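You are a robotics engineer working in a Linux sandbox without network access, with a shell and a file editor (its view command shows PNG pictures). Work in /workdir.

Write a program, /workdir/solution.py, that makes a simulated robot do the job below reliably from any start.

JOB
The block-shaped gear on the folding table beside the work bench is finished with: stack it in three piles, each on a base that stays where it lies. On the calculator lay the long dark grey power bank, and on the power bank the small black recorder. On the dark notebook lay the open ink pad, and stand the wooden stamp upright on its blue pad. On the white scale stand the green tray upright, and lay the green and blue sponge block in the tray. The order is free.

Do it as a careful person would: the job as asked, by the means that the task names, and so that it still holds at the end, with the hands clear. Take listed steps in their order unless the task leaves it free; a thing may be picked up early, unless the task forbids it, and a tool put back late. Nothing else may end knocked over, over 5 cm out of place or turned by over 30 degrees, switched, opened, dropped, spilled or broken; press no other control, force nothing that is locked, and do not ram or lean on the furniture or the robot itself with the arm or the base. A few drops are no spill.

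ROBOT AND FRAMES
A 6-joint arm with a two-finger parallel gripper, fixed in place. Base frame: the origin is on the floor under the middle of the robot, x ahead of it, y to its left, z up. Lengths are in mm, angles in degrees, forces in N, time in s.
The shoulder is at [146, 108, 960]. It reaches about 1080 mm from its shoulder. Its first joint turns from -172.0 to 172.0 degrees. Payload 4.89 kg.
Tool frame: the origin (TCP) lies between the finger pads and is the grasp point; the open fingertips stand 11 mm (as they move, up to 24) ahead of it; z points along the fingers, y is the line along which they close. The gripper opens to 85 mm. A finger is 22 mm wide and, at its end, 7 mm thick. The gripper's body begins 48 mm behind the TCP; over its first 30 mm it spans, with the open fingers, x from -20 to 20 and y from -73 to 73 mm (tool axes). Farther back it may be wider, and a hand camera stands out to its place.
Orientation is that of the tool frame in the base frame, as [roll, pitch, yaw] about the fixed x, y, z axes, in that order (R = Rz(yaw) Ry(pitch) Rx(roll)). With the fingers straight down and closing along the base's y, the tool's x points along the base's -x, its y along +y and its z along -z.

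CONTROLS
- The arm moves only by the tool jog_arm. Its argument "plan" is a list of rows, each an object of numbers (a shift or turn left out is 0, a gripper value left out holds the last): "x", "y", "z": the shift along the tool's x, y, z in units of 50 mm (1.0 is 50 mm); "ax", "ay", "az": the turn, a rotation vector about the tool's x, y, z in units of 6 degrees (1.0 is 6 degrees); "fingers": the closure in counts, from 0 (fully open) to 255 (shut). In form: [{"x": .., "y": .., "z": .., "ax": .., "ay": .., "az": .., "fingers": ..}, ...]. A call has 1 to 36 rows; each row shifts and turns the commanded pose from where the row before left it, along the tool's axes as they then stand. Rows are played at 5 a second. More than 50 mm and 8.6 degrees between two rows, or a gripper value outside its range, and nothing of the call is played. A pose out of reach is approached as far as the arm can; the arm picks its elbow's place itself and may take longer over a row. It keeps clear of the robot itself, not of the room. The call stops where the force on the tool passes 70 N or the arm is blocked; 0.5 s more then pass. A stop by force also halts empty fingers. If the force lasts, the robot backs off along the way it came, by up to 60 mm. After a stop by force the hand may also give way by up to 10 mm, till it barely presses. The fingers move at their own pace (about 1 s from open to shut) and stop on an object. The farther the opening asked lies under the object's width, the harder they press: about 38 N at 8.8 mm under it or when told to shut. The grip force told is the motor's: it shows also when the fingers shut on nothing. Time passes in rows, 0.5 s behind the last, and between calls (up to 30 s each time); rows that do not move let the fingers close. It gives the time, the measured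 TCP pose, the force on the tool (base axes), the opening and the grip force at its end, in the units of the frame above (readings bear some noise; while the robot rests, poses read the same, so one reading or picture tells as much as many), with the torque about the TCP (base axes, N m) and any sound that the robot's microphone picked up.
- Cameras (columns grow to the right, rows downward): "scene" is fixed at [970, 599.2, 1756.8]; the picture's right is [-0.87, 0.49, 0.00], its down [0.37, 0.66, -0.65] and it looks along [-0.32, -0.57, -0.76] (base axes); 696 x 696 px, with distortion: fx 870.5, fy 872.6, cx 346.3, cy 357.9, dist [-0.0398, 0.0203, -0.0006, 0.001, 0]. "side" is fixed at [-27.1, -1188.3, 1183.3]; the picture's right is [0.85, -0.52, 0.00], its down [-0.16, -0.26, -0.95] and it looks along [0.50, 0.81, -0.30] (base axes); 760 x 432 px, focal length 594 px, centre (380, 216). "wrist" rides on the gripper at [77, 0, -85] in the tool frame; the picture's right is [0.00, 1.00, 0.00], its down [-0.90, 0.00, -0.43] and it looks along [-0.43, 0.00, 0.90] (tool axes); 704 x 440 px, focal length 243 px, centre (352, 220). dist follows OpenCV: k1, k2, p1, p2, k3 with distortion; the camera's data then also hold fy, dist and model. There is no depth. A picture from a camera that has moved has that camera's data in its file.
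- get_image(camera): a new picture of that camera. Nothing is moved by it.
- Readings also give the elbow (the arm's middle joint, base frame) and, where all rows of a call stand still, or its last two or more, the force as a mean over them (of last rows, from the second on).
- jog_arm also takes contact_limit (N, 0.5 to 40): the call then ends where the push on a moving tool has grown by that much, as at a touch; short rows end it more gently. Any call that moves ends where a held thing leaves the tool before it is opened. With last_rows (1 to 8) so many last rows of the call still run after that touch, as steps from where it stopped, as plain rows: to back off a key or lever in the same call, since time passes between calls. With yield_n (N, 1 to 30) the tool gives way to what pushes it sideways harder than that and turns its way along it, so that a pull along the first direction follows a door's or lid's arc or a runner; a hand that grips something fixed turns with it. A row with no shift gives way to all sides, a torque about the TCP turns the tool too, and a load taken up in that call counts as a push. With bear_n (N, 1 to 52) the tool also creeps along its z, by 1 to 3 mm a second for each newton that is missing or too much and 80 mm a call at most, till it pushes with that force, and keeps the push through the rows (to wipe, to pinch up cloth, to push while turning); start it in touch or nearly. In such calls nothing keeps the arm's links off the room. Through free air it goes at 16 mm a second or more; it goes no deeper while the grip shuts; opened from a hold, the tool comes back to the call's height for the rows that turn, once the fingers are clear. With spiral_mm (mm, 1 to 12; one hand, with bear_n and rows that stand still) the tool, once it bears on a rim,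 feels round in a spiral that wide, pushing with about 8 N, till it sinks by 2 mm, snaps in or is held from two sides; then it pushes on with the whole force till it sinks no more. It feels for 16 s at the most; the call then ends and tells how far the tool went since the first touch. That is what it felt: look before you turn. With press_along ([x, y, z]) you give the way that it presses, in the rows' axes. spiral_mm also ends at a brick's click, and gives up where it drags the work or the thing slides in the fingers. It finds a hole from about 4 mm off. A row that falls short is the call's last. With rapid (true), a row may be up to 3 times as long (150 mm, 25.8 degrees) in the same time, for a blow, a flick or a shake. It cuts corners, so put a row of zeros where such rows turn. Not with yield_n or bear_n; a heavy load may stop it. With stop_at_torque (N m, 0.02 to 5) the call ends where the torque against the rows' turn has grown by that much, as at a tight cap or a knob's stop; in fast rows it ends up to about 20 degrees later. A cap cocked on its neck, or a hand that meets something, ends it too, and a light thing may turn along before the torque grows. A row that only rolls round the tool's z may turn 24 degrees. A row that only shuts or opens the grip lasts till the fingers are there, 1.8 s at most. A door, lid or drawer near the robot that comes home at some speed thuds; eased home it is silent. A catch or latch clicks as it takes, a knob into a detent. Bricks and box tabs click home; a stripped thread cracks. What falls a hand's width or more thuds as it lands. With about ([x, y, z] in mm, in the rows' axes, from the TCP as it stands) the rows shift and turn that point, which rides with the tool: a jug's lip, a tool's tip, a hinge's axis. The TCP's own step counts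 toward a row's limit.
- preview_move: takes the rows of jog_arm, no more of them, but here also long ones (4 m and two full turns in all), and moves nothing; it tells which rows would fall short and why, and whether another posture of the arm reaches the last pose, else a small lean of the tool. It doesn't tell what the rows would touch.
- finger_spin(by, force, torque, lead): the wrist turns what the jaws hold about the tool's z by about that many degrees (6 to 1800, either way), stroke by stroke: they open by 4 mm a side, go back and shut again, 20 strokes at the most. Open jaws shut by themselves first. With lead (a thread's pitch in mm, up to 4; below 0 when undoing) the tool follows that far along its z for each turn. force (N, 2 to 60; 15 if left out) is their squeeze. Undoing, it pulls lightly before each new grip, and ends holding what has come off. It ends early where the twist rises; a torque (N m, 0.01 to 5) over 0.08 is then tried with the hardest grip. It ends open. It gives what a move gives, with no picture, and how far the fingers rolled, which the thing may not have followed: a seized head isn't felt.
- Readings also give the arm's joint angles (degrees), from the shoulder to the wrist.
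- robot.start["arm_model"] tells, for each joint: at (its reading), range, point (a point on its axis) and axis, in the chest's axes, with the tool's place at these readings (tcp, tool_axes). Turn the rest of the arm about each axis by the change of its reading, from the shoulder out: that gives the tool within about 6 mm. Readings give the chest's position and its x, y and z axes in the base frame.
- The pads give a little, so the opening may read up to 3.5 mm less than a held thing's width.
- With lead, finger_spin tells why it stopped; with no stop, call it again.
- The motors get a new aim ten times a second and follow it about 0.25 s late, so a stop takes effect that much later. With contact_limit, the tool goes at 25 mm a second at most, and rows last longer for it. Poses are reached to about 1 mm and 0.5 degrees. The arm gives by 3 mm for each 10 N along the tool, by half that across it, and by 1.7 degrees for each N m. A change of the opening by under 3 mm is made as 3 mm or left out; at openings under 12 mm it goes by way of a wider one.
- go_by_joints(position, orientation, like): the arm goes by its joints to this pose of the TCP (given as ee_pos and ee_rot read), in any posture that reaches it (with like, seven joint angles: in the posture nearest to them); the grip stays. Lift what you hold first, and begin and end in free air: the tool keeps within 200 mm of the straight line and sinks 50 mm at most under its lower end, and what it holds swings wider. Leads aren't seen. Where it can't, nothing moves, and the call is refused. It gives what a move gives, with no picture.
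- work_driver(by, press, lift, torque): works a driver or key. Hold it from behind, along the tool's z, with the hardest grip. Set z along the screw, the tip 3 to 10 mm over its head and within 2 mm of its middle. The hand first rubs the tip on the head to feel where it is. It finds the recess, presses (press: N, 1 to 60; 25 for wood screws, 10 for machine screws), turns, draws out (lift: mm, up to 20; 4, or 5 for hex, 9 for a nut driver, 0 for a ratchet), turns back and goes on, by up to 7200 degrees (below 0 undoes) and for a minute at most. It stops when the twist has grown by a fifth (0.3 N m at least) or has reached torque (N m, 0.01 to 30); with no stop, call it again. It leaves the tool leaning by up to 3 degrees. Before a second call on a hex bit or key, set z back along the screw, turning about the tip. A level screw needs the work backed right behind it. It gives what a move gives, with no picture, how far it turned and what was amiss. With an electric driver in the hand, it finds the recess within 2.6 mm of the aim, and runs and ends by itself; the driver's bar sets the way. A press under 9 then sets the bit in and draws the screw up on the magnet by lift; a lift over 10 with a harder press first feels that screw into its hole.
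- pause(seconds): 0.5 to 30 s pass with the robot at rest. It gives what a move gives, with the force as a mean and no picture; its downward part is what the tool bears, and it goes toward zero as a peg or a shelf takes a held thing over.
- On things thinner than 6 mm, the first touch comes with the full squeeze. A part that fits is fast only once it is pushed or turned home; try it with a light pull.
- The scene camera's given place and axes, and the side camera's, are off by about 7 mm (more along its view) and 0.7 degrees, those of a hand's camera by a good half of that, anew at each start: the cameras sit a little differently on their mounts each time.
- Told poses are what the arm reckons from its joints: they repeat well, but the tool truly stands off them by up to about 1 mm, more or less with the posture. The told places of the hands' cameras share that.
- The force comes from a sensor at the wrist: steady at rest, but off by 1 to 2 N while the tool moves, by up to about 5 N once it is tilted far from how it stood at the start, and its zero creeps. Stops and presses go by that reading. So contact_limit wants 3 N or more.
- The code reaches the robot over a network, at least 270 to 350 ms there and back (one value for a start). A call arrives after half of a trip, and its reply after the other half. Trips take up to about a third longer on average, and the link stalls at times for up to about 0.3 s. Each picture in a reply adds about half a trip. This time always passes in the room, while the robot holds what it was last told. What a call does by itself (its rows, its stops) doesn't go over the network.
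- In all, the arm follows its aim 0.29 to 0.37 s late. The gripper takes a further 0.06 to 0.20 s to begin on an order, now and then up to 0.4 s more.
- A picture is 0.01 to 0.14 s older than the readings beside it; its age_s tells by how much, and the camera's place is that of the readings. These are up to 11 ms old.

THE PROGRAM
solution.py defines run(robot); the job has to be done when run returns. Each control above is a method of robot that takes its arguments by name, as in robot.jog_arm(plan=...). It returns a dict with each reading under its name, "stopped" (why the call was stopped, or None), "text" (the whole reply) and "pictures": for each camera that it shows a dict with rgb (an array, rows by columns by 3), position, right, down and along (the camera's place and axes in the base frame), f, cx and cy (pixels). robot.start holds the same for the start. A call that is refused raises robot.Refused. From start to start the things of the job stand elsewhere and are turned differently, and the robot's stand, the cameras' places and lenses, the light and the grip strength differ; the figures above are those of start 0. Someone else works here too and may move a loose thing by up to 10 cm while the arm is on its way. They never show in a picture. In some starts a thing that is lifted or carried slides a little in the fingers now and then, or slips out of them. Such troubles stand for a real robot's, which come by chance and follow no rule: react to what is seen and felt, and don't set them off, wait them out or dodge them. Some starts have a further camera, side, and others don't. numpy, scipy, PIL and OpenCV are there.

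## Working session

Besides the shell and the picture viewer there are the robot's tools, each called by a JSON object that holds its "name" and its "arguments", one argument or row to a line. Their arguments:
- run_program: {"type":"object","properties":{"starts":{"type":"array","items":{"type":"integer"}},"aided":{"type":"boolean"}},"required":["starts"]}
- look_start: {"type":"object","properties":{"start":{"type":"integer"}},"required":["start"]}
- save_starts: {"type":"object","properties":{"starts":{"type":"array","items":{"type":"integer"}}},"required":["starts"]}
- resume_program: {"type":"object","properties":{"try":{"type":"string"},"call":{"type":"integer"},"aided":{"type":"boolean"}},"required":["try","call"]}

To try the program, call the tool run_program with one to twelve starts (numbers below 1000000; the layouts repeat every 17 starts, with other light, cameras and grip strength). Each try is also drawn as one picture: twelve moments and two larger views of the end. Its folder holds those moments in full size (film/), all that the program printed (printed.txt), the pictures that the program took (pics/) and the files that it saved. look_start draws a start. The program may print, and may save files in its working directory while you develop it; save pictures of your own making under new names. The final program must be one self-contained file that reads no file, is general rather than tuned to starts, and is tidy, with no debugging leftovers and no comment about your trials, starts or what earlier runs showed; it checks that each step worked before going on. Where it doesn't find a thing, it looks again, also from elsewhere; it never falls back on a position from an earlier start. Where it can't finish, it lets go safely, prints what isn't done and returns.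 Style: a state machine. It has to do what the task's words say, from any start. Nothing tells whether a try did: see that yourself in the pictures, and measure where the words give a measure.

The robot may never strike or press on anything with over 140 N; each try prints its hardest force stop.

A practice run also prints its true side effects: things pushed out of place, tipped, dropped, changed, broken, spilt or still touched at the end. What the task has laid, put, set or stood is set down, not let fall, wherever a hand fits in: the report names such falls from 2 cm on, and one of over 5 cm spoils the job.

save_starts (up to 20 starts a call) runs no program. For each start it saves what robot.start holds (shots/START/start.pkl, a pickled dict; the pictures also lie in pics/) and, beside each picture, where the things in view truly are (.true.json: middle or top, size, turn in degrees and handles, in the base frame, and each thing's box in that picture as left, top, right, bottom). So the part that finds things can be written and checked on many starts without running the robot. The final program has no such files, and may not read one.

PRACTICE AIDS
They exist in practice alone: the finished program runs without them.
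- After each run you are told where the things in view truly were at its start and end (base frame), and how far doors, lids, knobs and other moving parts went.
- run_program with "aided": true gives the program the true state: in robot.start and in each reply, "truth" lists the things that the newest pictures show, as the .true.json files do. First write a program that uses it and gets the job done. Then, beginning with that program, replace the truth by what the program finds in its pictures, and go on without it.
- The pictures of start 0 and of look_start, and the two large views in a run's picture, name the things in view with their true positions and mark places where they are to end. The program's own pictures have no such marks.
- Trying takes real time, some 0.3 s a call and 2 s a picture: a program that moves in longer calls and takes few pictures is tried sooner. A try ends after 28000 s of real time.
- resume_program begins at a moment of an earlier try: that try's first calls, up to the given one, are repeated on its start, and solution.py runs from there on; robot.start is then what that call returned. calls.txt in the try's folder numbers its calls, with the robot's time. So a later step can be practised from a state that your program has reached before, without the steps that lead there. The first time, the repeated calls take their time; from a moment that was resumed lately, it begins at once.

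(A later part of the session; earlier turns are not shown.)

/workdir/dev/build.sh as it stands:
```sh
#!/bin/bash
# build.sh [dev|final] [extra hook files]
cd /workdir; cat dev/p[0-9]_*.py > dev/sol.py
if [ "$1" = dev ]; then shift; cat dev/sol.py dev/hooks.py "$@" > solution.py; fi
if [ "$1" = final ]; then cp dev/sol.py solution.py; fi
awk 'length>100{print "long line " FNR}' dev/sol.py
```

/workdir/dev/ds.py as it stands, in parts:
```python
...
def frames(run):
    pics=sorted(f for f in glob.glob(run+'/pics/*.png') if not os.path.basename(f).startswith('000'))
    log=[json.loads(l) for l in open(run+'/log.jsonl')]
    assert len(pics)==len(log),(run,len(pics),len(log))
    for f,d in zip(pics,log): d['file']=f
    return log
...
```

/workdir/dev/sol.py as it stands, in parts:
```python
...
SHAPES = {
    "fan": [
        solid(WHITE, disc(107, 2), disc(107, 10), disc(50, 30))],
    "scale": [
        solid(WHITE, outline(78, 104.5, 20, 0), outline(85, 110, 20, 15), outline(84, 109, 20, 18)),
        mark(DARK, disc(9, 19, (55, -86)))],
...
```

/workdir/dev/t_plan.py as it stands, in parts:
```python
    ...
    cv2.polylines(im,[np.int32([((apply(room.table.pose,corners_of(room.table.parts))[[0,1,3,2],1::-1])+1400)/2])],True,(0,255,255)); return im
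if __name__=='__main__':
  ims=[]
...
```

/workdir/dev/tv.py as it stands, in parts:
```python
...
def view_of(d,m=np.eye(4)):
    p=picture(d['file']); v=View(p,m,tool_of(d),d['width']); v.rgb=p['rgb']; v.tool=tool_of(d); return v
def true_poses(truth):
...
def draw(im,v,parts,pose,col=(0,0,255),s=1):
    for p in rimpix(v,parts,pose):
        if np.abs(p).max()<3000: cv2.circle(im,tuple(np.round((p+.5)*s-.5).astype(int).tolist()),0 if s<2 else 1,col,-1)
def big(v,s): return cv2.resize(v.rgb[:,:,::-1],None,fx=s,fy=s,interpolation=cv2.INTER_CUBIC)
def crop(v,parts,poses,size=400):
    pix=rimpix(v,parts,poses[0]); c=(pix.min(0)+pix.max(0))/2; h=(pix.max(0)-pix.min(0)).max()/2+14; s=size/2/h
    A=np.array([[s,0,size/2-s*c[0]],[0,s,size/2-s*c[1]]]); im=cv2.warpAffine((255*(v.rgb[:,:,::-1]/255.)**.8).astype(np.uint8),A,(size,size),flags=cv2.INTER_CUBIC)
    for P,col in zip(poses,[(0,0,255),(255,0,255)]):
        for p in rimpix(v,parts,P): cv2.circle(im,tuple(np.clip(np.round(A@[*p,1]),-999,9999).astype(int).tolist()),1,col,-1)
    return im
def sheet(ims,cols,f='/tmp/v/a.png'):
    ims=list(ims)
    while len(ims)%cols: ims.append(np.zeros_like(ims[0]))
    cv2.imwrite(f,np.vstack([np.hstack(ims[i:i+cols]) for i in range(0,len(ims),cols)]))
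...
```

```bash
cd /workdir
cut -c1-190 runs/006_start0/out.txt | head -190
```

```text
       find fan False 2 0.51  at [871.0, -243.0, 698.0] tilt 0
SURVEY None None cpu 1
    #1 jog 13   [603.8, -650.2, 1001.5] [179.9, -0.2, -175.1] F [0.2, -0.2, -0.2] w 85.1 0.0 t 4.1  
    #2 picture 1
    #3 jog 5   [602.8, -444.9, 999.0] [-179.8, -0.1, -173.1] F [0.1, -0.4, 0.3] w 85.1 0.1 t 6.8  
    #4 picture 2
    #5 jog 6   [573.0, -185.7, 1000.4] [-180.0, 0.4, -173.1] F [0.8, -0.3, 0.2] w 85.1 0.0 t 10.0  
    #6 picture 3
    #7 jog 6   [545.4, 68.8, 999.7] [180.0, -0.1, -173.2] F [0.3, -0.5, -0.1] w 85.1 0.0 t 13.1  
    #8 picture 4
       find fan False 4 0.69  at [891.0, -221.0, 698.0] tilt 0
       find scale False 4 0.59  at [698.0, 119.0, 700.0] tilt 0 err [-2.2, -1.0, -0.0]
       find calculator False 4 0.63  at [688.0, -101.0, 700.0] tilt 0 err [-2.1, -1.4, -0.2] yaw 0.1 truetilt 0
       find tray False 4 0.74  at [698.0, -302.0, 700.0] tilt 0 err [-2.1, -1.6, 0.5] yaw 0.0 truetilt 0
       find ink pad False 4 0.77  at [583.0, -532.0, 700.0] tilt 0 err [-1.9, -1.6, 0.5] yaw -0.1 truetilt 0
       find notebook False 4 0.55  at [893.0, 93.0, 700.0] tilt 0 err [-7.0, -7.2, -0.0] yaw 0.1 truetilt 0
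       find power bank False 4 0.69  at [538.0, -11.0, 700.0] tilt 0 err [-1.9, -0.9, -0.0] yaw -0.0 truetilt 0
       find recorder False 4 0.74  at [547.0, -156.0, 700.0] tilt 0 err [-1.6, -1.2, 0.0] yaw 0.3 truetilt 0
       find sponge False 4 0.71  at [568.0, -370.0, 700.0] tilt 0 err [-2.1, -1.6, -0.5] yaw nan truetilt None
       find stamp False 4 0.42  at [545.0, 170.0, 700.0] tilt 0 err [-1.5, -1.5, -0.0] yaw -43.9 truetilt 0
LOCATE calculator None cpu 6
    #9 jog 6   [709.1, -80.4, 866.4] [-180.0, 0.2, -135.5] F [0.2, -0.3, 0.8] w 85.1 0.0 t 21.9  
    #10 picture 5
         power bank 0.54/0.93 0.65/0.93  at [539.0, -10.0, 700.0] tilt 0 err [-0.5, -0.4, 0.0] yaw -0.3 truetilt 0 from 295
       * calculator 0.66/1.00 0.80/1.00  at [690.0, -101.0, 700.0] tilt 0 err [-0.1, -0.8, -0.2] yaw 0.0 truetilt 0 from 250
APPROACH power bank calculator cpu 7
       taking power bank ([-0.0, -0.0, 19.8], [539.5, -10.4, 719.8, -90.3, 0.0, 0.0], 85)
    #11 jog 20   [538.5, -11.4, 806.3] [-179.8, 0.4, 90.2] F [0.8, -0.3, 0.1] w 85.1 0.2 t 28.6  
    #12 jog 5 {'contact_limit': 8}  [539.5, -10.6, 753.2] [180.0, -0.1, 89.7] F [0.2, 0.2, 0.6] w 85.1 0.0 t 31.7  
    #13 picture 6
       * power bank 0.59/1.00 0.76/1.00  at [540.0, -8.0, 700.0] tilt 0 err [-0.5, 1.5, -0.0] yaw -0.1 truetilt 0 from 150
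       taking power bank ([-0.0, -0.0, 19.8], [539.5, -8.5, 719.8, -90.1, 0.0, 0.0], 85)
    #14 jog 1   [539.7, -9.1, 754.5] [180.0, 0.0, 89.7] F [-0.2, 0.0, 0.0] w 85.1 0.0 t 33.6  
REACH power bank calculator cpu 7
    #15 jog 10 {'contact_limit': 6}  [540.0, -7.6, 718.8] [180.0, -0.1, 89.7] F [-0.2, -0.2, 0.3] w 85.1 0.0 t 36.6  
    #16 picture 7
       * power bank 0.62/0.77 0.68/0.77  at [540.0, -9.0, 700.0] tilt 0 err [-0.4, 1.0, 0.0] yaw -0.0 truetilt 0 from 124
GRIP power bank calculator cpu 7
    #17 jog 1  51 [540.0, -7.6, 719.0] [179.9, -0.1, 89.7] F [-0.2, -0.5, 0.7] w 78.1 35.3 t 38.9  
CARRY power bank calculator cpu 7
    #18 jog 3   [539.5, -7.5, 746.5] [180.0, -0.1, 89.7] F [-0.1, -0.2, -5.2] w 78.1 35.2 t 40.9  
    #19 jog 8   [690.1, -102.6, 766.8] [179.8, -3.0, 90.1] F [-0.2, -0.1, -5.4] w 78.1 34.8 t 43.5  
    #20 picture 8
      held power bank at [690.0, -102.0, 747.0] tilt 3 err [0.1, 2.7, -0.9] yaw 0.1 truetilt 3
SET_DOWN power bank calculator cpu 7
    #21 jog 27 {'contact_limit': 4}  [690.2, -102.0, 735.2] [179.8, -3.0, 90.1] F [0.1, -0.3, -4.8] w 78.1 35.5 t 49.2 stopped in row 20: the force on the tool changed by as much as was aske
RELEASE power bank calculator cpu 7
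    #22 jog 1  0 [690.2, -101.9, 735.3] [179.8, -3.0, 90.1] F [-0.2, -0.1, -0.1] w 85.1 0.0 t 50.8  
    #23 jog 4   [689.9, -101.7, 774.1] [179.7, -3.0, 90.1] F [0.1, 0.0, -0.3] w 85.1 0.0 t 52.7  
LOCATE power bank calculator cpu 7
    #24 jog 2   [689.7, -101.8, 806.4] [179.8, -3.0, 90.1] F [0.1, 0.2, 0.1] w 85.1 0.1 t 54.3  
    #25 jog 3   [683.2, -131.4, 880.5] [-179.8, -0.2, 75.2] F [-0.2, -0.2, -0.1] w 85.1 0.0 t 55.9  
    CHANGE power bank [690.0, -105.0, 762.0] -> [690.0, -104.0, 730.0] 3
    #26 picture 9
       * power bank 0.79/1.00 0.81/1.00  at [690.0, -101.0, 716.0] tilt 3 err [-0.3, 2.6, -0.3] yaw 0.3 truetilt 3 from 244
         recorder 0.65/0.84 0.81/0.89  at [548.0, -152.0, 700.0] tilt 0 err [-0.8, 2.8, 0.0] yaw 0.7 truetilt 0 from 312
APPROACH recorder power bank cpu 7
       taking recorder ([-0.0, -0.0, 26.1], [548.2, -152.2, 726.1, -89.3, 0.0, -0.0], 76)
    #27 jog 4   [548.5, -151.7, 805.8] [-180.0, 0.1, 90.7] F [0.1, -0.3, 0.0] w 85.1 0.0 t 58.8  
    #28 jog 4 {'contact_limit': 8}  [547.8, -152.2, 759.1] [180.0, 0.0, 90.6] F [0.0, 0.2, 0.1] w 85.1 0.2 t 61.6  
    #29 picture 10
       * recorder 0.68/1.00 0.81/1.00  at [549.0, -154.0, 700.0] tilt 0 err [-0.5, 1.2, 0.0] yaw 0.3 truetilt 0 from 155
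       taking recorder ([-0.0, -0.0, 26.1], [548.5, -153.8, 726.1, -89.7, 0.0, 0.0], 76)
    #30 jog 1  27 [547.8, -152.2, 759.3] [180.0, 0.0, 90.6] F [0.0, 0.3, 0.3] w 76.5 0.1 t 64.0  
    #31 jog 1   [548.2, -153.7, 759.3] [180.0, 0.0, 90.6] F [-0.2, 0.1, 0.0] w 76.5 0.0 t 65.2  
REACH recorder power bank cpu 8
    #32 jog 10 {'contact_limit': 6}  [548.8, -153.9, 726.5] [180.0, 0.0, 90.1] F [0.3, -0.1, 0.3] w 76.5 0.1 t 68.3  
    #33 picture 11
       * recorder 0.79/1.00 0.81/1.00  at [549.0, -154.0, 700.0] tilt 0 err [-0.2, 0.8, 0.0] yaw 0.3 truetilt 0 from 128
GRIP recorder power bank cpu 8
    #34 jog 1  105 [548.8, -153.9, 726.8] [179.9, 0.1, 90.1] F [0.5, 0.1, 0.4] w 60.0 33.6 t 70.8  
CARRY recorder power bank cpu 8
    #35 jog 3   [548.4, -153.8, 752.5] [180.0, 0.0, 90.1] F [0.2, 0.1, -1.6] w 60.0 34.1 t 72.7  
    #36 jog 8   [690.0, -115.1, 783.3] [-180.0, -3.0, 90.1] F [-0.2, 0.4, -1.3] w 60.0 34.3 t 75.3  
    #37 picture 12
      held recorder at [690.0, -114.0, 757.0] tilt 3 err [-0.0, 1.5, 0.2] yaw 0.1 truetilt 3
         power bank 0.50/0.53 0.63/0.53  at [690.0, -101.0, 716.0] tilt 3 err [-0.3, 2.6, -0.3] yaw 0.3 truetilt 3 from 244
SET_DOWN recorder power bank cpu 8
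    #38 jog 34 {'contact_limit': 4}  [690.1, -115.7, 770.1] [179.9, -3.0, 90.1] F [0.2, 0.3, 0.1] w 60.0 33.6 t 78.9 stopped in row 10: the force on the tool changed by as much as was asked;
RELEASE recorder power bank cpu 8
    #39 jog 1  27 [690.1, -115.7, 770.1] [179.9, -3.0, 90.1] F [0.1, 0.3, 0.4] w 76.5 0.0 t 80.6  
    #40 jog 4   [689.7, -115.6, 804.7] [179.9, -3.0, 90.1] F [0.2, 0.3, -0.3] w 76.5 0.0 t 82.4  
LOCATE recorder power bank cpu 8
    #41 jog 1   [690.0, -115.5, 822.4] [179.9, -3.0, 90.1] F [0.2, 0.0, -0.5] w 76.5 0.1 t 83.7  
    #42 jog 3   [682.4, -143.2, 908.8] [179.7, 0.1, 75.3] F [0.3, 0.0, -0.3] w 76.5 0.2 t 85.3  
    #43 jog 1  0 [682.4, -143.1, 908.6] [179.8, 0.1, 74.9] F [0.3, 0.4, -0.3] w 85.1 0.0 t 87.0  
    CHANGE small recorder [690.0, -116.0, 772.0] -> [690.0, -116.0, 758.0] 3
    #44 picture 13
       * recorder 0.65/1.00 0.70/1.00  at [691.0, -112.0, 743.0] tilt 3 err [0.6, 3.2, 0.1] yaw -2.1 truetilt 3 from 243
         power bank 0.67/0.95 0.68/0.92  at [690.0, -101.0, 716.0] tilt 3 err [-0.3, 2.6, -0.3] yaw 0.3 truetilt 3 from 244
         tray 0.49/0.93 0.69/0.91  at [699.0, -295.0, 700.0] tilt 0 err [-0.8, 4.7, 0.5] yaw 0.1 truetilt 0 from 362
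         fan 0.58/1.00 0.67/1.00  at [891.0, -219.0, 698.0] tilt 0 from 375
LOCATE tray power bank cpu 8
    #45 jog 7   [714.4, -322.9, 869.7] [179.5, 0.0, 120.6] F [-4.2, -1.6, 0.5] w 85.1 0.3 t 90.1  
    #46 picture 14
       * tray 0.52/1.00 0.81/1.00  at [699.0, -299.0, 700.0] tilt 0 err [-1.4, 1.5, 0.5] yaw -0.1 truetilt 0 from 245
         sponge 0.58/1.00 0.77/1.00  at [568.0, -367.0, 700.0] tilt 0 err [-2.2, 1.0, -0.5] yaw nan truetilt None from 285
         fan 0.57/1.00 0.64/1.00  at [893.0, -218.0, 698.0] tilt 0 from 332
APPROACH sponge tray cpu 8
       taking sponge ([-0.0, -0.0, 32.9], [567.8, -367.0, 732.9, -62.5, 0.0, 0.0], 77)
    #47 jog 4   [567.2, -365.1, 807.8] [-179.3, -0.2, 117.3] F [0.4, -0.1, -0.6] w 85.1 0.1 t 93.1  
    #48 jog 4 {'contact_limit': 8}  [568.5, -366.7, 760.6] [-179.9, -0.1, 117.4] F [-0.2, 0.1, -0.1] w 85.1 0.0 t 96.0  
    #49 picture 15
       * sponge 0.64/1.00 0.79/1.00  at [569.0, -367.0, 700.0] tilt 0 err [-0.8, 0.9, -0.5] yaw nan truetilt None from 156
       taking sponge ([-0.0, -0.0, 32.9], [569.2, -367.1, 732.9, -62.6, 0.0, 0.0], 77)
    #50 jog 1  24 [568.5, -366.7, 760.6] [-179.9, -0.1, 117.4] F [-0.2, 0.3, -0.3] w 77.1 0.0 t 98.2  
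    #51 jog 1   [568.4, -366.9, 759.8] [179.8, 0.3, 117.4] F [-0.1, -0.3, 0.2] w 77.1 0.1 t 99.5  
REACH sponge tray cpu 9
    #52 jog 8 {'contact_limit': 6}  [570.0, -367.7, 732.5] [-179.9, -0.1, 117.4] F [0.3, 0.0, -0.2] w 77.1 0.2 t 102.1  
    #53 picture 16
       * sponge 0.77/0.98 0.78/0.96  at [569.0, -367.0, 700.0] tilt 0 err [-0.6, 0.7, -0.5] yaw nan truetilt None from 132
GRIP sponge tray cpu 9
    #54 jog 1  117 [570.2, -368.0, 734.4] [-179.9, 0.0, 117.4] F [0.1, -0.1, 4.0] w 48.0 6.6 t 104.6  
CARRY sponge tray cpu 9
    #55 jog 3   [569.7, -367.8, 752.5] [-179.9, -0.1, 117.4] F [-0.4, -0.2, -0.5] w 47.7 4.2 t 106.5  
    #56 jog 7   [699.3, -307.2, 781.8] [-180.0, 0.1, 90.0] F [0.0, 0.1, -0.2] w 47.7 5.1 t 108.9  
    #57 picture 17
      held sponge at [699.0, -307.0, 749.0] tilt 0 err [0.3, 0.8, 4.4] yaw nan truetilt None
         tray 0.73/0.71 0.80/0.70  at [699.0, -299.0, 700.0] tilt 0 err [-1.4, 1.5, 0.5] yaw -0.1 truetilt 0 from 245
SET_DOWN sponge tray cpu 9
    #58 jog 30 {'contact_limit': 4}  [698.9, -307.4, 740.1] [179.9, 0.0, 90.0] F [-0.2, 0.4, 1.7] w 48.0 6.4 t 115.9 stopped in row 27: the force on the tool changed by as much as was asked;
RELEASE sponge tray cpu 9
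    #59 jog 1  48 [698.8, -307.5, 738.8] [179.9, 0.0, 90.0] F [0.0, 0.3, 0.0] w 68.8 0.2 t 117.6  
    #60 jog 3   [698.9, -307.6, 767.2] [179.8, 0.1, 90.0] F [-0.4, 0.2, -0.6] w 68.8 0.1 t 119.2  
LOCATE sponge tray cpu 9
    #61 jog 2   [698.9, -307.6, 811.9] [179.8, 0.1, 90.0] F [-0.2, 0.2, -0.3] w 68.8 0.1 t 120.7  
    #62 jog 5   [714.3, -333.0, 870.0] [-180.0, -0.1, 120.1] F [-0.4, 0.2, -0.1] w 68.8 0.0 t 122.8  
    #63 jog 1  0 [714.2, -332.9, 869.5] [180.0, -0.1, 120.0] F [0.0, 0.3, -0.4] w 84.8 0.1 t 124.4  
    CHANGE sponge [699.0, -308.0, 760.0] -> [699.0, -308.0, 720.0] None
    #64 picture 18
       * sponge 0.45/1.00 0.54/1.00  at [698.0, -305.0, 704.0] tilt 0 err [-1.3, 2.5, -0.5] yaw nan truetilt None from 243
         tray 0.81/1.00 0.81/1.00  at [699.0, -298.0, 700.0] tilt 0 err [-1.5, 1.9, 0.5] yaw -0.1 truetilt 0 from 244
         fan 0.64/1.00 0.65/1.00  at [893.0, -218.0, 698.0] tilt 0 from 332
LOCATE notebook tray cpu 9
    #65 jog 20   [901.5, 123.2, 856.1] [179.7, -0.3, -105.1] F [-0.1, 0.1, -0.3] w 84.8 0.0 t 130.1  
    #66 picture 19
         scale 0.45/0.71 0.79/0.73  at [701.0, 120.0, 700.0] tilt 0 err [1.2, -0.4, -0.0] from 307
       * notebook 0.43/0.92 0.53/0.78  at [891.0, 94.0, 700.0] tilt 0 err [-9.1, -6.4, -0.0] yaw -0.1 truetilt 0 from 243
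LOCATE ink pad tray cpu 9
    #67 jog 17   [611.1, -522.3, 854.2] [179.8, 0.4, -165.0] F [-0.1, 0.3, 0.0] w 84.8 0.0 t 136.3  
    #68 picture 20
       * ink pad 0.77/1.00 0.81/1.00  at [584.0, -531.0, 700.0] tilt 0 err [-1.1, -0.9, 0.5] yaw 0.0 truetilt 0 from 239
APPROACH ink pad notebook cpu 10
       taking ink pad ([-0.0, -35.5, 21.6], [616.1, -545.3, 721.6, -114.0, -0.0, 0.0], 85)
    #69 jog 19   [615.5, -545.9, 807.1] [-179.8, -0.1, 65.9] F [0.1, 0.1, -0.2] w 84.8 0.1 t 142.8  
    #70 jog 6 {'contact_limit': 8}  [616.2, -545.1, 742.9] [-179.8, -0.1, 65.9] F [-0.3, -0.4, 0.0] w 84.8 0.0 t 146.5  
    #71 picture 21
       * ink pad 0.51/0.94 0.78/0.94  at [585.0, -528.0, 700.0] tilt 0 err [0.0, 1.4, 0.5] yaw -0.2 truetilt 0 from 148
       taking ink pad ([-0.0, -35.5, 21.6], [617.2, -543.0, 721.6, -114.2, 0.0, 0.0], 85)
    #72 jog 1   [617.0, -543.2, 742.7] [179.7, 0.5, 65.9] F [0.1, -0.3, 0.0] w 84.8 0.0 t 148.5  
REACH ink pad notebook cpu 10
    #73 jog 7 {'contact_limit': 6}  [617.2, -543.6, 721.4] [-179.8, -0.1, 65.9] F [0.2, 0.2, 0.0] w 84.8 0.1 t 151.0  
    #74 picture 22
       * ink pad 0.74/0.92 0.76/0.92  at [585.0, -529.0, 700.0] tilt 0 err [0.2, 0.9, 0.5] yaw -0.1 truetilt 0 from 132
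GRIP ink pad notebook cpu 10
    #75 jog 1  69 [617.5, -543.9, 724.5] [-179.7, 0.1, 65.9] F [-0.2, 0.5, 9.3] w 72.3 37.2 t 153.6  
CARRY ink pad notebook cpu 10
    #76 jog 3   [617.3, -543.5, 741.2] [-179.8, -0.1, 65.9] F [0.1, 0.2, -1.2] w 72.3 36.6 t 155.4  
    #77 jog 29   [614.5, 61.4, 785.8] [179.9, 0.4, -125.4] F [0.0, -0.6, -1.0] w 72.3 36.5 t 162.3  
    #78 picture 23
      held ink pad at [643.0, 41.0, 764.0] tilt 0 err [-0.7, 0.1, 3.6] yaw -0.4 truetilt 1
    #79 jog 8   [736.9, 131.7, 759.3] [-179.8, -0.2, -106.1] F [-0.1, 0.3, -0.6] w 72.3 37.4 t 165.8  
    #80 picture 24
      held ink pad at [771.0, 122.0, 738.0] tilt 0 err [-0.2, -0.1, 3.3] yaw -0.1 truetilt 0
         scale 0.50/0.52 0.55/0.52  at [701.0, 120.0, 700.0] tilt 0 err [1.2, -0.4, -0.0] from 307
    #81 jog 6   [855.1, 95.9, 753.6] [-179.9, -0.1, -90.2] F [0.0, -0.1, -1.1] w 72.3 36.3 t 168.8  
    #82 picture 25
      held ink pad at [891.0, 96.0, 732.0] tilt 0 err [-0.6, -0.2, 3.5] yaw -0.2 truetilt 0
         notebook 0.37/0.57 0.53/0.41  at [891.0, 94.0, 700.0] tilt 0 err [-9.1, -6.4, -0.0] yaw -0.1 truetilt 0 from 243
SET_DOWN ink pad notebook cpu 11
    #83 jog 21 {'contact_limit': 4}  [855.0, 96.1, 737.3] [-179.8, 0.0, -90.2] F [-0.3, -0.2, 0.7] w 72.3 36.4 t 172.9 stopped in row 12: the force on the tool changed by as much as was aske
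RELEASE ink pad notebook cpu 11
    #84 jog 1  0 [855.1, 96.1, 737.3] [179.8, 0.2, -90.2] F [-0.1, -0.3, 0.0] w 85.1 0.1 t 174.6  
    #85 jog 2   [855.2, 96.4, 755.1] [179.8, 0.2, -90.2] F [0.1, 0.0, 0.0] w 85.1 0.1 t 176.0  
LOCATE ink pad notebook cpu 11
    #86 jog 3   [855.3, 96.2, 806.1] [179.8, 0.2, -90.2] F [0.2, -0.3, -0.4] w 85.1 0.1 t 177.7  
    #87 jog 3   [896.8, 124.6, 870.4] [-179.8, -0.1, -105.1] F [0.4, -0.2, -0.7] w 85.1 0.1 t 179.3  
    CHANGE ink pad [891.0, 96.0, 737.0] -> [891.0, 96.0, 721.0] 0
    #88 picture 26
       * ink pad 0.71/1.00 0.77/1.00  at [892.0, 96.0, 712.0] tilt 0 err [0.6, -0.1, -0.5] yaw -1.0 truetilt 0 from 244
         scale 0.81/0.77 0.81/0.77  at [701.0, 120.0, 700.0] tilt 0 err [1.2, -0.4, -0.0] from 307
         notebook 0.59/0.78 0.59/0.78  at [891.0, 94.0, 700.0] tilt 0 err [-9.1, -6.4, -0.0] yaw -0.1 truetilt 0 from 243
LOCATE stamp notebook cpu 11
    #89 jog 8   [551.7, 199.0, 885.2] [-179.5, 0.0, -105.0] F [-0.1, -0.1, 0.2] w 85.1 0.1 t 182.8  
    #90 picture 27
       * stamp 0.29/1.00 0.37/1.00  at [547.0, 171.0, 700.0] tilt 0 err [1.1, -0.7, -0.0] yaw -48.1 truetilt 0 from 244
         scale 0.76/0.93 0.83/0.92  at [701.0, 120.0, 700.0] tilt 0 err [1.2, -0.4, -0.0] from 307
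APPROACH stamp ink pad cpu 11
       taking stamp ([0.0, -0.0, 62.1], [547.1, 171.3, 762.1, 84.9, -0.0, -0.0], 52)
    #91 jog 2   [547.4, 171.7, 823.7] [179.6, 0.3, -95.1] F [-0.1, 0.2, -0.2] w 85.1 0.1 t 185.0  
```

View /workdir/runs/006_start0/film.png

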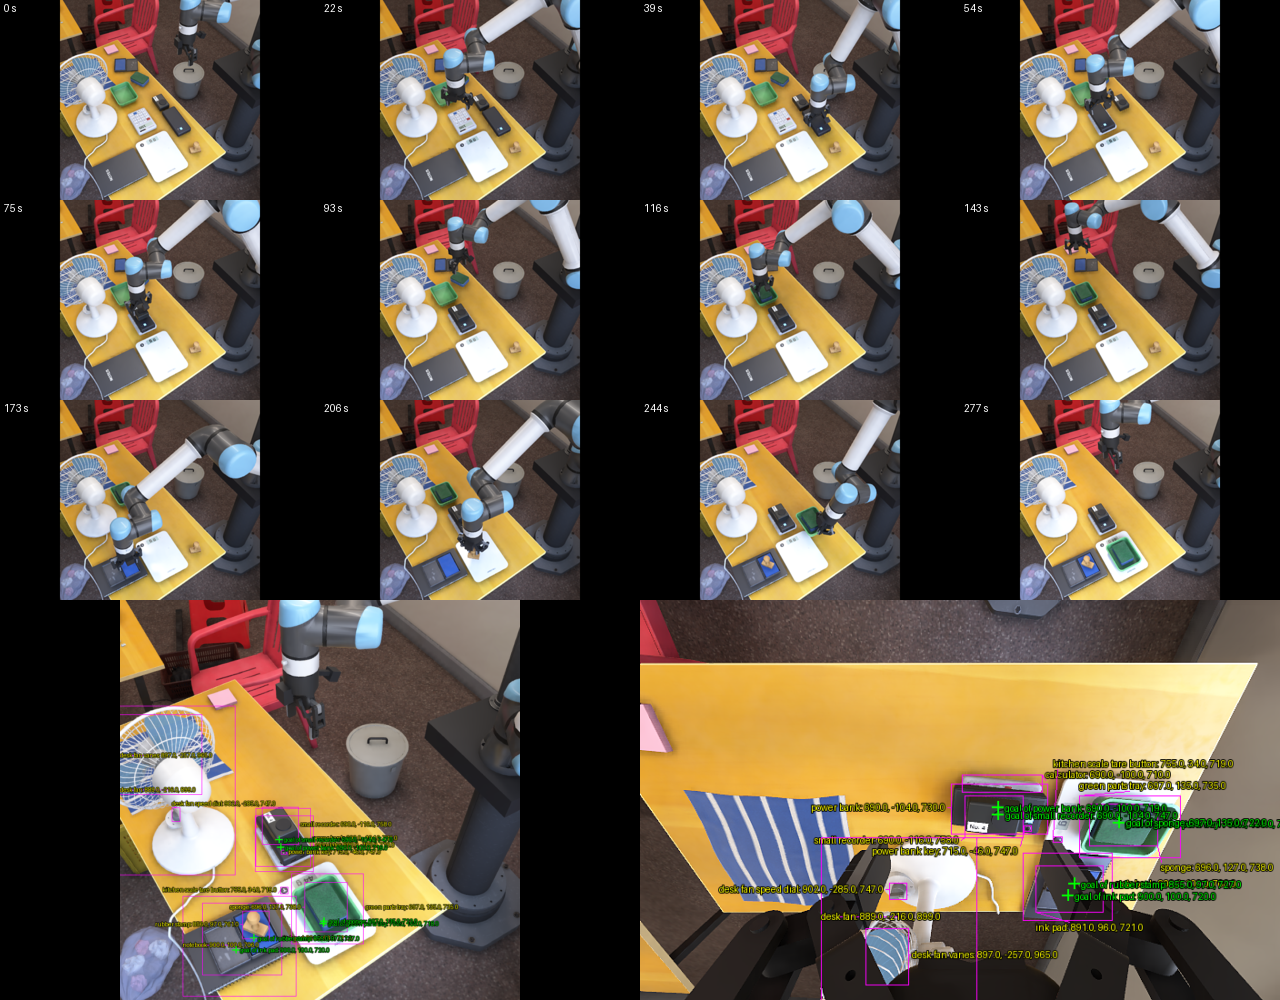

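```bash
cd /workdir && cut -c1-170 runs/006_start0/out.txt | sed -n '191,300p' | grep -v jog; ls runs/006_start0/pics | head -5; cat dev/ds.py
cat > dev/lv.py <<'E'
"""lv.py RUN pic[:thing] ... -> /tmp/v/a.png: pictures with beliefs (red) and truth (magenta)"""
from tv import *
def rec(run):
    R=frames('runs/'+run)
    for d,e in zip(R,R[1:]+R[-1:]): d['after']=e['belief']
    return R
def vw(d,m=None): return view_of(d,np.array(m or d['mount'] or np.eye(4)))
if __name__=='__main__':
    R=rec(sys.argv[1]); ims=[]
    for a in sys.argv[2:]:
        k,*n=a.split(':'); d=R[int(k)-1]; v=vw(d,R[-1]['mount']); TP=true_poses(d['truth'])
        if n:
            n=[x for x in SHAPES if x.startswith(n[0])][0]; P=([np.array(d['after'][n][0])] if n in d['after'] else [])+([TP[n][0]] if n in TP else [])
            im=crop(v,SHAPES[n],P,440); im=np.pad(im,((0,0),(0,264 if any(':' not in x for x in sys.argv[2:]) else 0),(0,0)))
        else:
            im=big(v,1)
            for n,(P,m,_) in d['after'].items(): draw(im,v,SHAPES[n],np.array(P),(255,255,0) if m else (0,0,255))
        cv2.putText(im,a,(5,18),0,.6,(255,255,255),2); ims.append(im)
    sheet(ims,min(len(ims),2 if ims[0].shape[1]>500 else 3))
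E
python dev/lv.py 006_start0 19:note 26:note 4:note 27:stamp 28:stamp 29:stamp
```

```text
    #93 picture 28
       * stamp 0.38/1.00 0.41/1.00  at [547.0, 172.0, 700.0] tilt 0 err [0.6, -0.0, 0.0] yaw -44.2 truetilt 0 from 178
         scale 0.73/0.46 0.75/0.46  at [701.0, 120.0, 700.0] tilt 0 err [1.2, -0.4, -0.0] from 307
       taking stamp ([0.0, -0.0, 62.1], [546.6, 172.0, 762.1, 58.8, -0.0, -0.0], 52)
    #96 picture 29
       * stamp 0.39/1.00 0.39/1.00  at [546.0, 172.0, 700.0] tilt 0 err [0.4, -0.1, 0.0] yaw -37.8 truetilt 0 from 177
       taking stamp ([0.0, -0.0, 62.1], [546.4, 171.9, 762.1, 65.2, -0.0, -0.0], 52)
REACH stamp ink pad cpu 11
    #100 picture 30
       * stamp 0.36/1.00 0.37/1.00  at [546.0, 172.0, 700.0] tilt 0 err [0.4, 0.2, 0.0] yaw -25.1 truetilt 0 from 141
GRIP stamp ink pad cpu 11
CARRY stamp ink pad cpu 11
    #104 picture 31
      held stamp at [740.0, 124.0, 744.0] tilt 0 err [0.2, 0.1, -0.8] yaw -37.5 truetilt 1
         scale 0.57/0.72 0.72/0.71  at [700.0, 119.0, 700.0] tilt 0 err [-0.4, -1.1, -0.0] from 193
    #106 picture 32
      held stamp at [856.0, 97.0, 744.0] tilt 0 err [-0.3, 0.3, 0.0] yaw -38.0 truetilt 1
         ink pad 0.67/0.72 0.70/0.72  at [891.0, 96.0, 712.0] tilt 0 err [-0.2, -0.3, -0.5] yaw -0.7 truetilt 0 from 206
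         scale 0.66/0.46 0.70/0.46  at [700.0, 119.0, 700.0] tilt 0 err [-0.4, -1.1, -0.0] from 193
         notebook 0.56/0.54 0.51/0.78  at [900.0, 94.0, 700.0] tilt 0 err [-0.2, -6.0, -0.0] yaw -0.1 truetilt 0 from 223
SET_DOWN stamp ink pad cpu 12
RELEASE stamp ink pad cpu 12
LOCATE stamp ink pad cpu 12
    CHANGE rubber stamp [856.0, 97.0, 778.0] -> [856.0, 97.0, 761.0] 0
    #113 picture 33
       * stamp 0.42/1.00 0.42/1.00  at [856.0, 97.0, 726.0] tilt 0 err [-0.2, 0.4, -1.0] yaw -37.5 truetilt 0 from 243
         ink pad 0.72/0.98 0.74/0.97  at [891.0, 96.0, 712.0] tilt 0 err [-0.2, -0.3, -0.5] yaw -0.7 truetilt 0 from 206
         scale 0.75/0.51 0.79/0.51  at [700.0, 119.0, 700.0] tilt 0 err [-0.4, -1.1, -0.0] from 193
         notebook 0.61/1.00 0.62/1.00  at [900.0, 94.0, 700.0] tilt 0 err [-0.2, -6.0, -0.0] yaw -0.1 truetilt 0 from 223
APPROACH tray scale cpu 12
       taking tray ([68.3, 3.5, 37.0], [695.2, -229.8, 737.0, 1.2, -9.8, -15.1], 16)
    #116 picture 34
       * tray 0.46/0.96 0.66/0.95  at [701.0, -300.0, 700.0] tilt 0 err [1.2, -0.2, 0.5] yaw -0.3 truetilt 0 from 185
       taking tray ([68.3, 3.5, 37.0], [698.0, -231.9, 737.0, 1.0, -9.8, -15.0], 16)
REACH tray scale cpu 12
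    #120 picture 35
       * tray 0.44/0.83 0.47/0.85  at [699.0, -301.0, 700.0] tilt 0 err [-0.6, -0.7, 0.5] yaw 0.6 truetilt 0 from 152
GRIP tray scale cpu 12
CARRY tray scale cpu 12
    #124 picture 36
      held tray at [584.0, 17.0, 745.0] tilt 0 err [2.5, 1.1, -0.0] yaw -0.0 truetilt 0
      held sponge at [582.0, 12.0, 749.0] tilt 0 err [1.7, 4.3, -1.0] yaw nan truetilt None
    #126 picture 37
      held tray at [700.0, 136.0, 744.0] tilt 0 err [2.1, 1.4, 0.0] yaw -0.1 truetilt 1
      held sponge at [698.0, 132.0, 748.0] tilt 0 err [2.3, 4.6, 0.0] yaw nan truetilt None
SET_DOWN tray scale cpu 13
RELEASE tray scale cpu 13
LOCATE tray scale cpu 13
    CHANGE green parts tray [698.0, 135.0, 761.0] -> [697.0, 135.0, 735.0] 0
    CHANGE sponge [696.0, 127.0, 763.0] -> [696.0, 127.0, 738.0] None
    #133 picture 38
         sponge 0.29/1.00 0.59/1.00  at [696.0, 128.0, 722.0] tilt 0 err [-0.3, 0.6, -0.5] yaw nan truetilt None from 241
       * tray 0.40/1.00 0.81/1.00  at [696.0, 135.0, 718.0] tilt 0 err [-0.9, -0.2, 0.5] yaw -0.4 truetilt 0 from 243
         scale 0.69/1.00 0.83/1.00  at [700.0, 119.0, 700.0] tilt 0 err [-0.4, -1.1, -0.0] from 193
         notebook 0.71/0.74 0.75/0.71  at [900.0, 94.0, 700.0] tilt 0 err [-0.2, -6.0, -0.0] yaw -0.1 truetilt 0 from 223
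INSPECT tray scale cpu 13
LOCATE power bank scale cpu 13
    #135 picture 39
         recorder 0.67/1.00 0.70/1.00  at [691.0, -113.0, 743.0] tilt 3 err [0.5, 2.3, 0.1] yaw -1.9 truetilt 3 from 218
       * power bank 0.75/0.92 0.75/0.92  at [690.0, -101.0, 716.0] tilt 3 err [-0.3, 2.5, -0.3] yaw 0.3 truetilt 3 from 242
LOCATE tray scale cpu 13
    #137 picture 40
         stamp 0.49/1.00 0.53/1.00  at [855.0, 99.0, 726.0] tilt 0 err [-1.0, 1.9, -1.0] yaw -31.9 truetilt 0 from 289
         sponge 0.45/1.00 0.48/1.00  at [695.0, 130.0, 722.0] tilt 0 err [-1.4, 2.5, -0.5] yaw nan truetilt None from 242
       * tray 0.68/1.00 0.81/1.00  at [696.0, 137.0, 718.0] tilt 0 err [-0.8, 1.8, 0.5] yaw -0.3 truetilt 0 from 243
         ink pad 0.52/0.86 0.69/0.86  at [888.0, 99.0, 712.0] tilt 0 err [-3.3, 2.8, -0.5] yaw -0.4 truetilt 0 from 338
         scale 0.53/1.00 0.84/0.98  at [698.0, 123.0, 700.0] tilt 0 err [-1.6, 2.8, -0.0] from 271
         notebook 0.38/0.92 0.64/0.73  at [896.0, 97.0, 700.0] tilt 0 err [-3.9, -3.1, -0.0] yaw -0.2 truetilt 0 from 354
LOCATE notebook scale cpu 14
    #139 picture 41
         stamp 0.47/1.00 0.47/1.00  at [855.0, 98.0, 726.0] tilt 0 err [-1.2, 1.2, -1.0] yaw -30.7 truetilt 0 from 193
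         sponge 0.31/0.63 0.43/0.63  at [695.0, 130.0, 722.0] tilt 0 err [-1.4, 2.5, -0.5] yaw nan truetilt None from 242
         ink pad 0.61/1.00 0.77/1.00  at [890.0, 100.0, 712.0] tilt 0 err [-1.3, 3.6, -0.5] yaw -0.0 truetilt 0 from 230
       * notebook 0.54/1.00 0.65/1.00  at [899.0, 97.0, 700.0] tilt 0 err [-1.3, -3.3, -0.0] yaw -0.1 truetilt 0 from 245
END {'power bank': 1, 'recorder': 1, 'sponge': 1, 'ink pad': 1, 'stamp': 1, 'tray': 1} {} [140, 41] cpu 14
000_scene.json
000_scene.png
000_side.json
000_side.png
000_wrist.json
import json,glob,os,cv2,numpy as np
def frames(run):
    pics=sorted(f for f in glob.glob(run+'/pics/*.png') if not os.path.basename(f).startswith('000'))
    log=[json.loads(l) for l in open(run+'/log.jsonl')]
    assert len(pics)==len(log),(run,len(pics),len(log))
    for f,d in zip(pics,log): d['file']=f
    return log
def picture(f):
    p=json.load(open(f[:-4]+'.json'))
    for k in ('position','right','down','along'): p[k]=np.array(p[k],float)
    p['rgb']=cv2.imread(f)[:,:,::-1].copy(); return p
```

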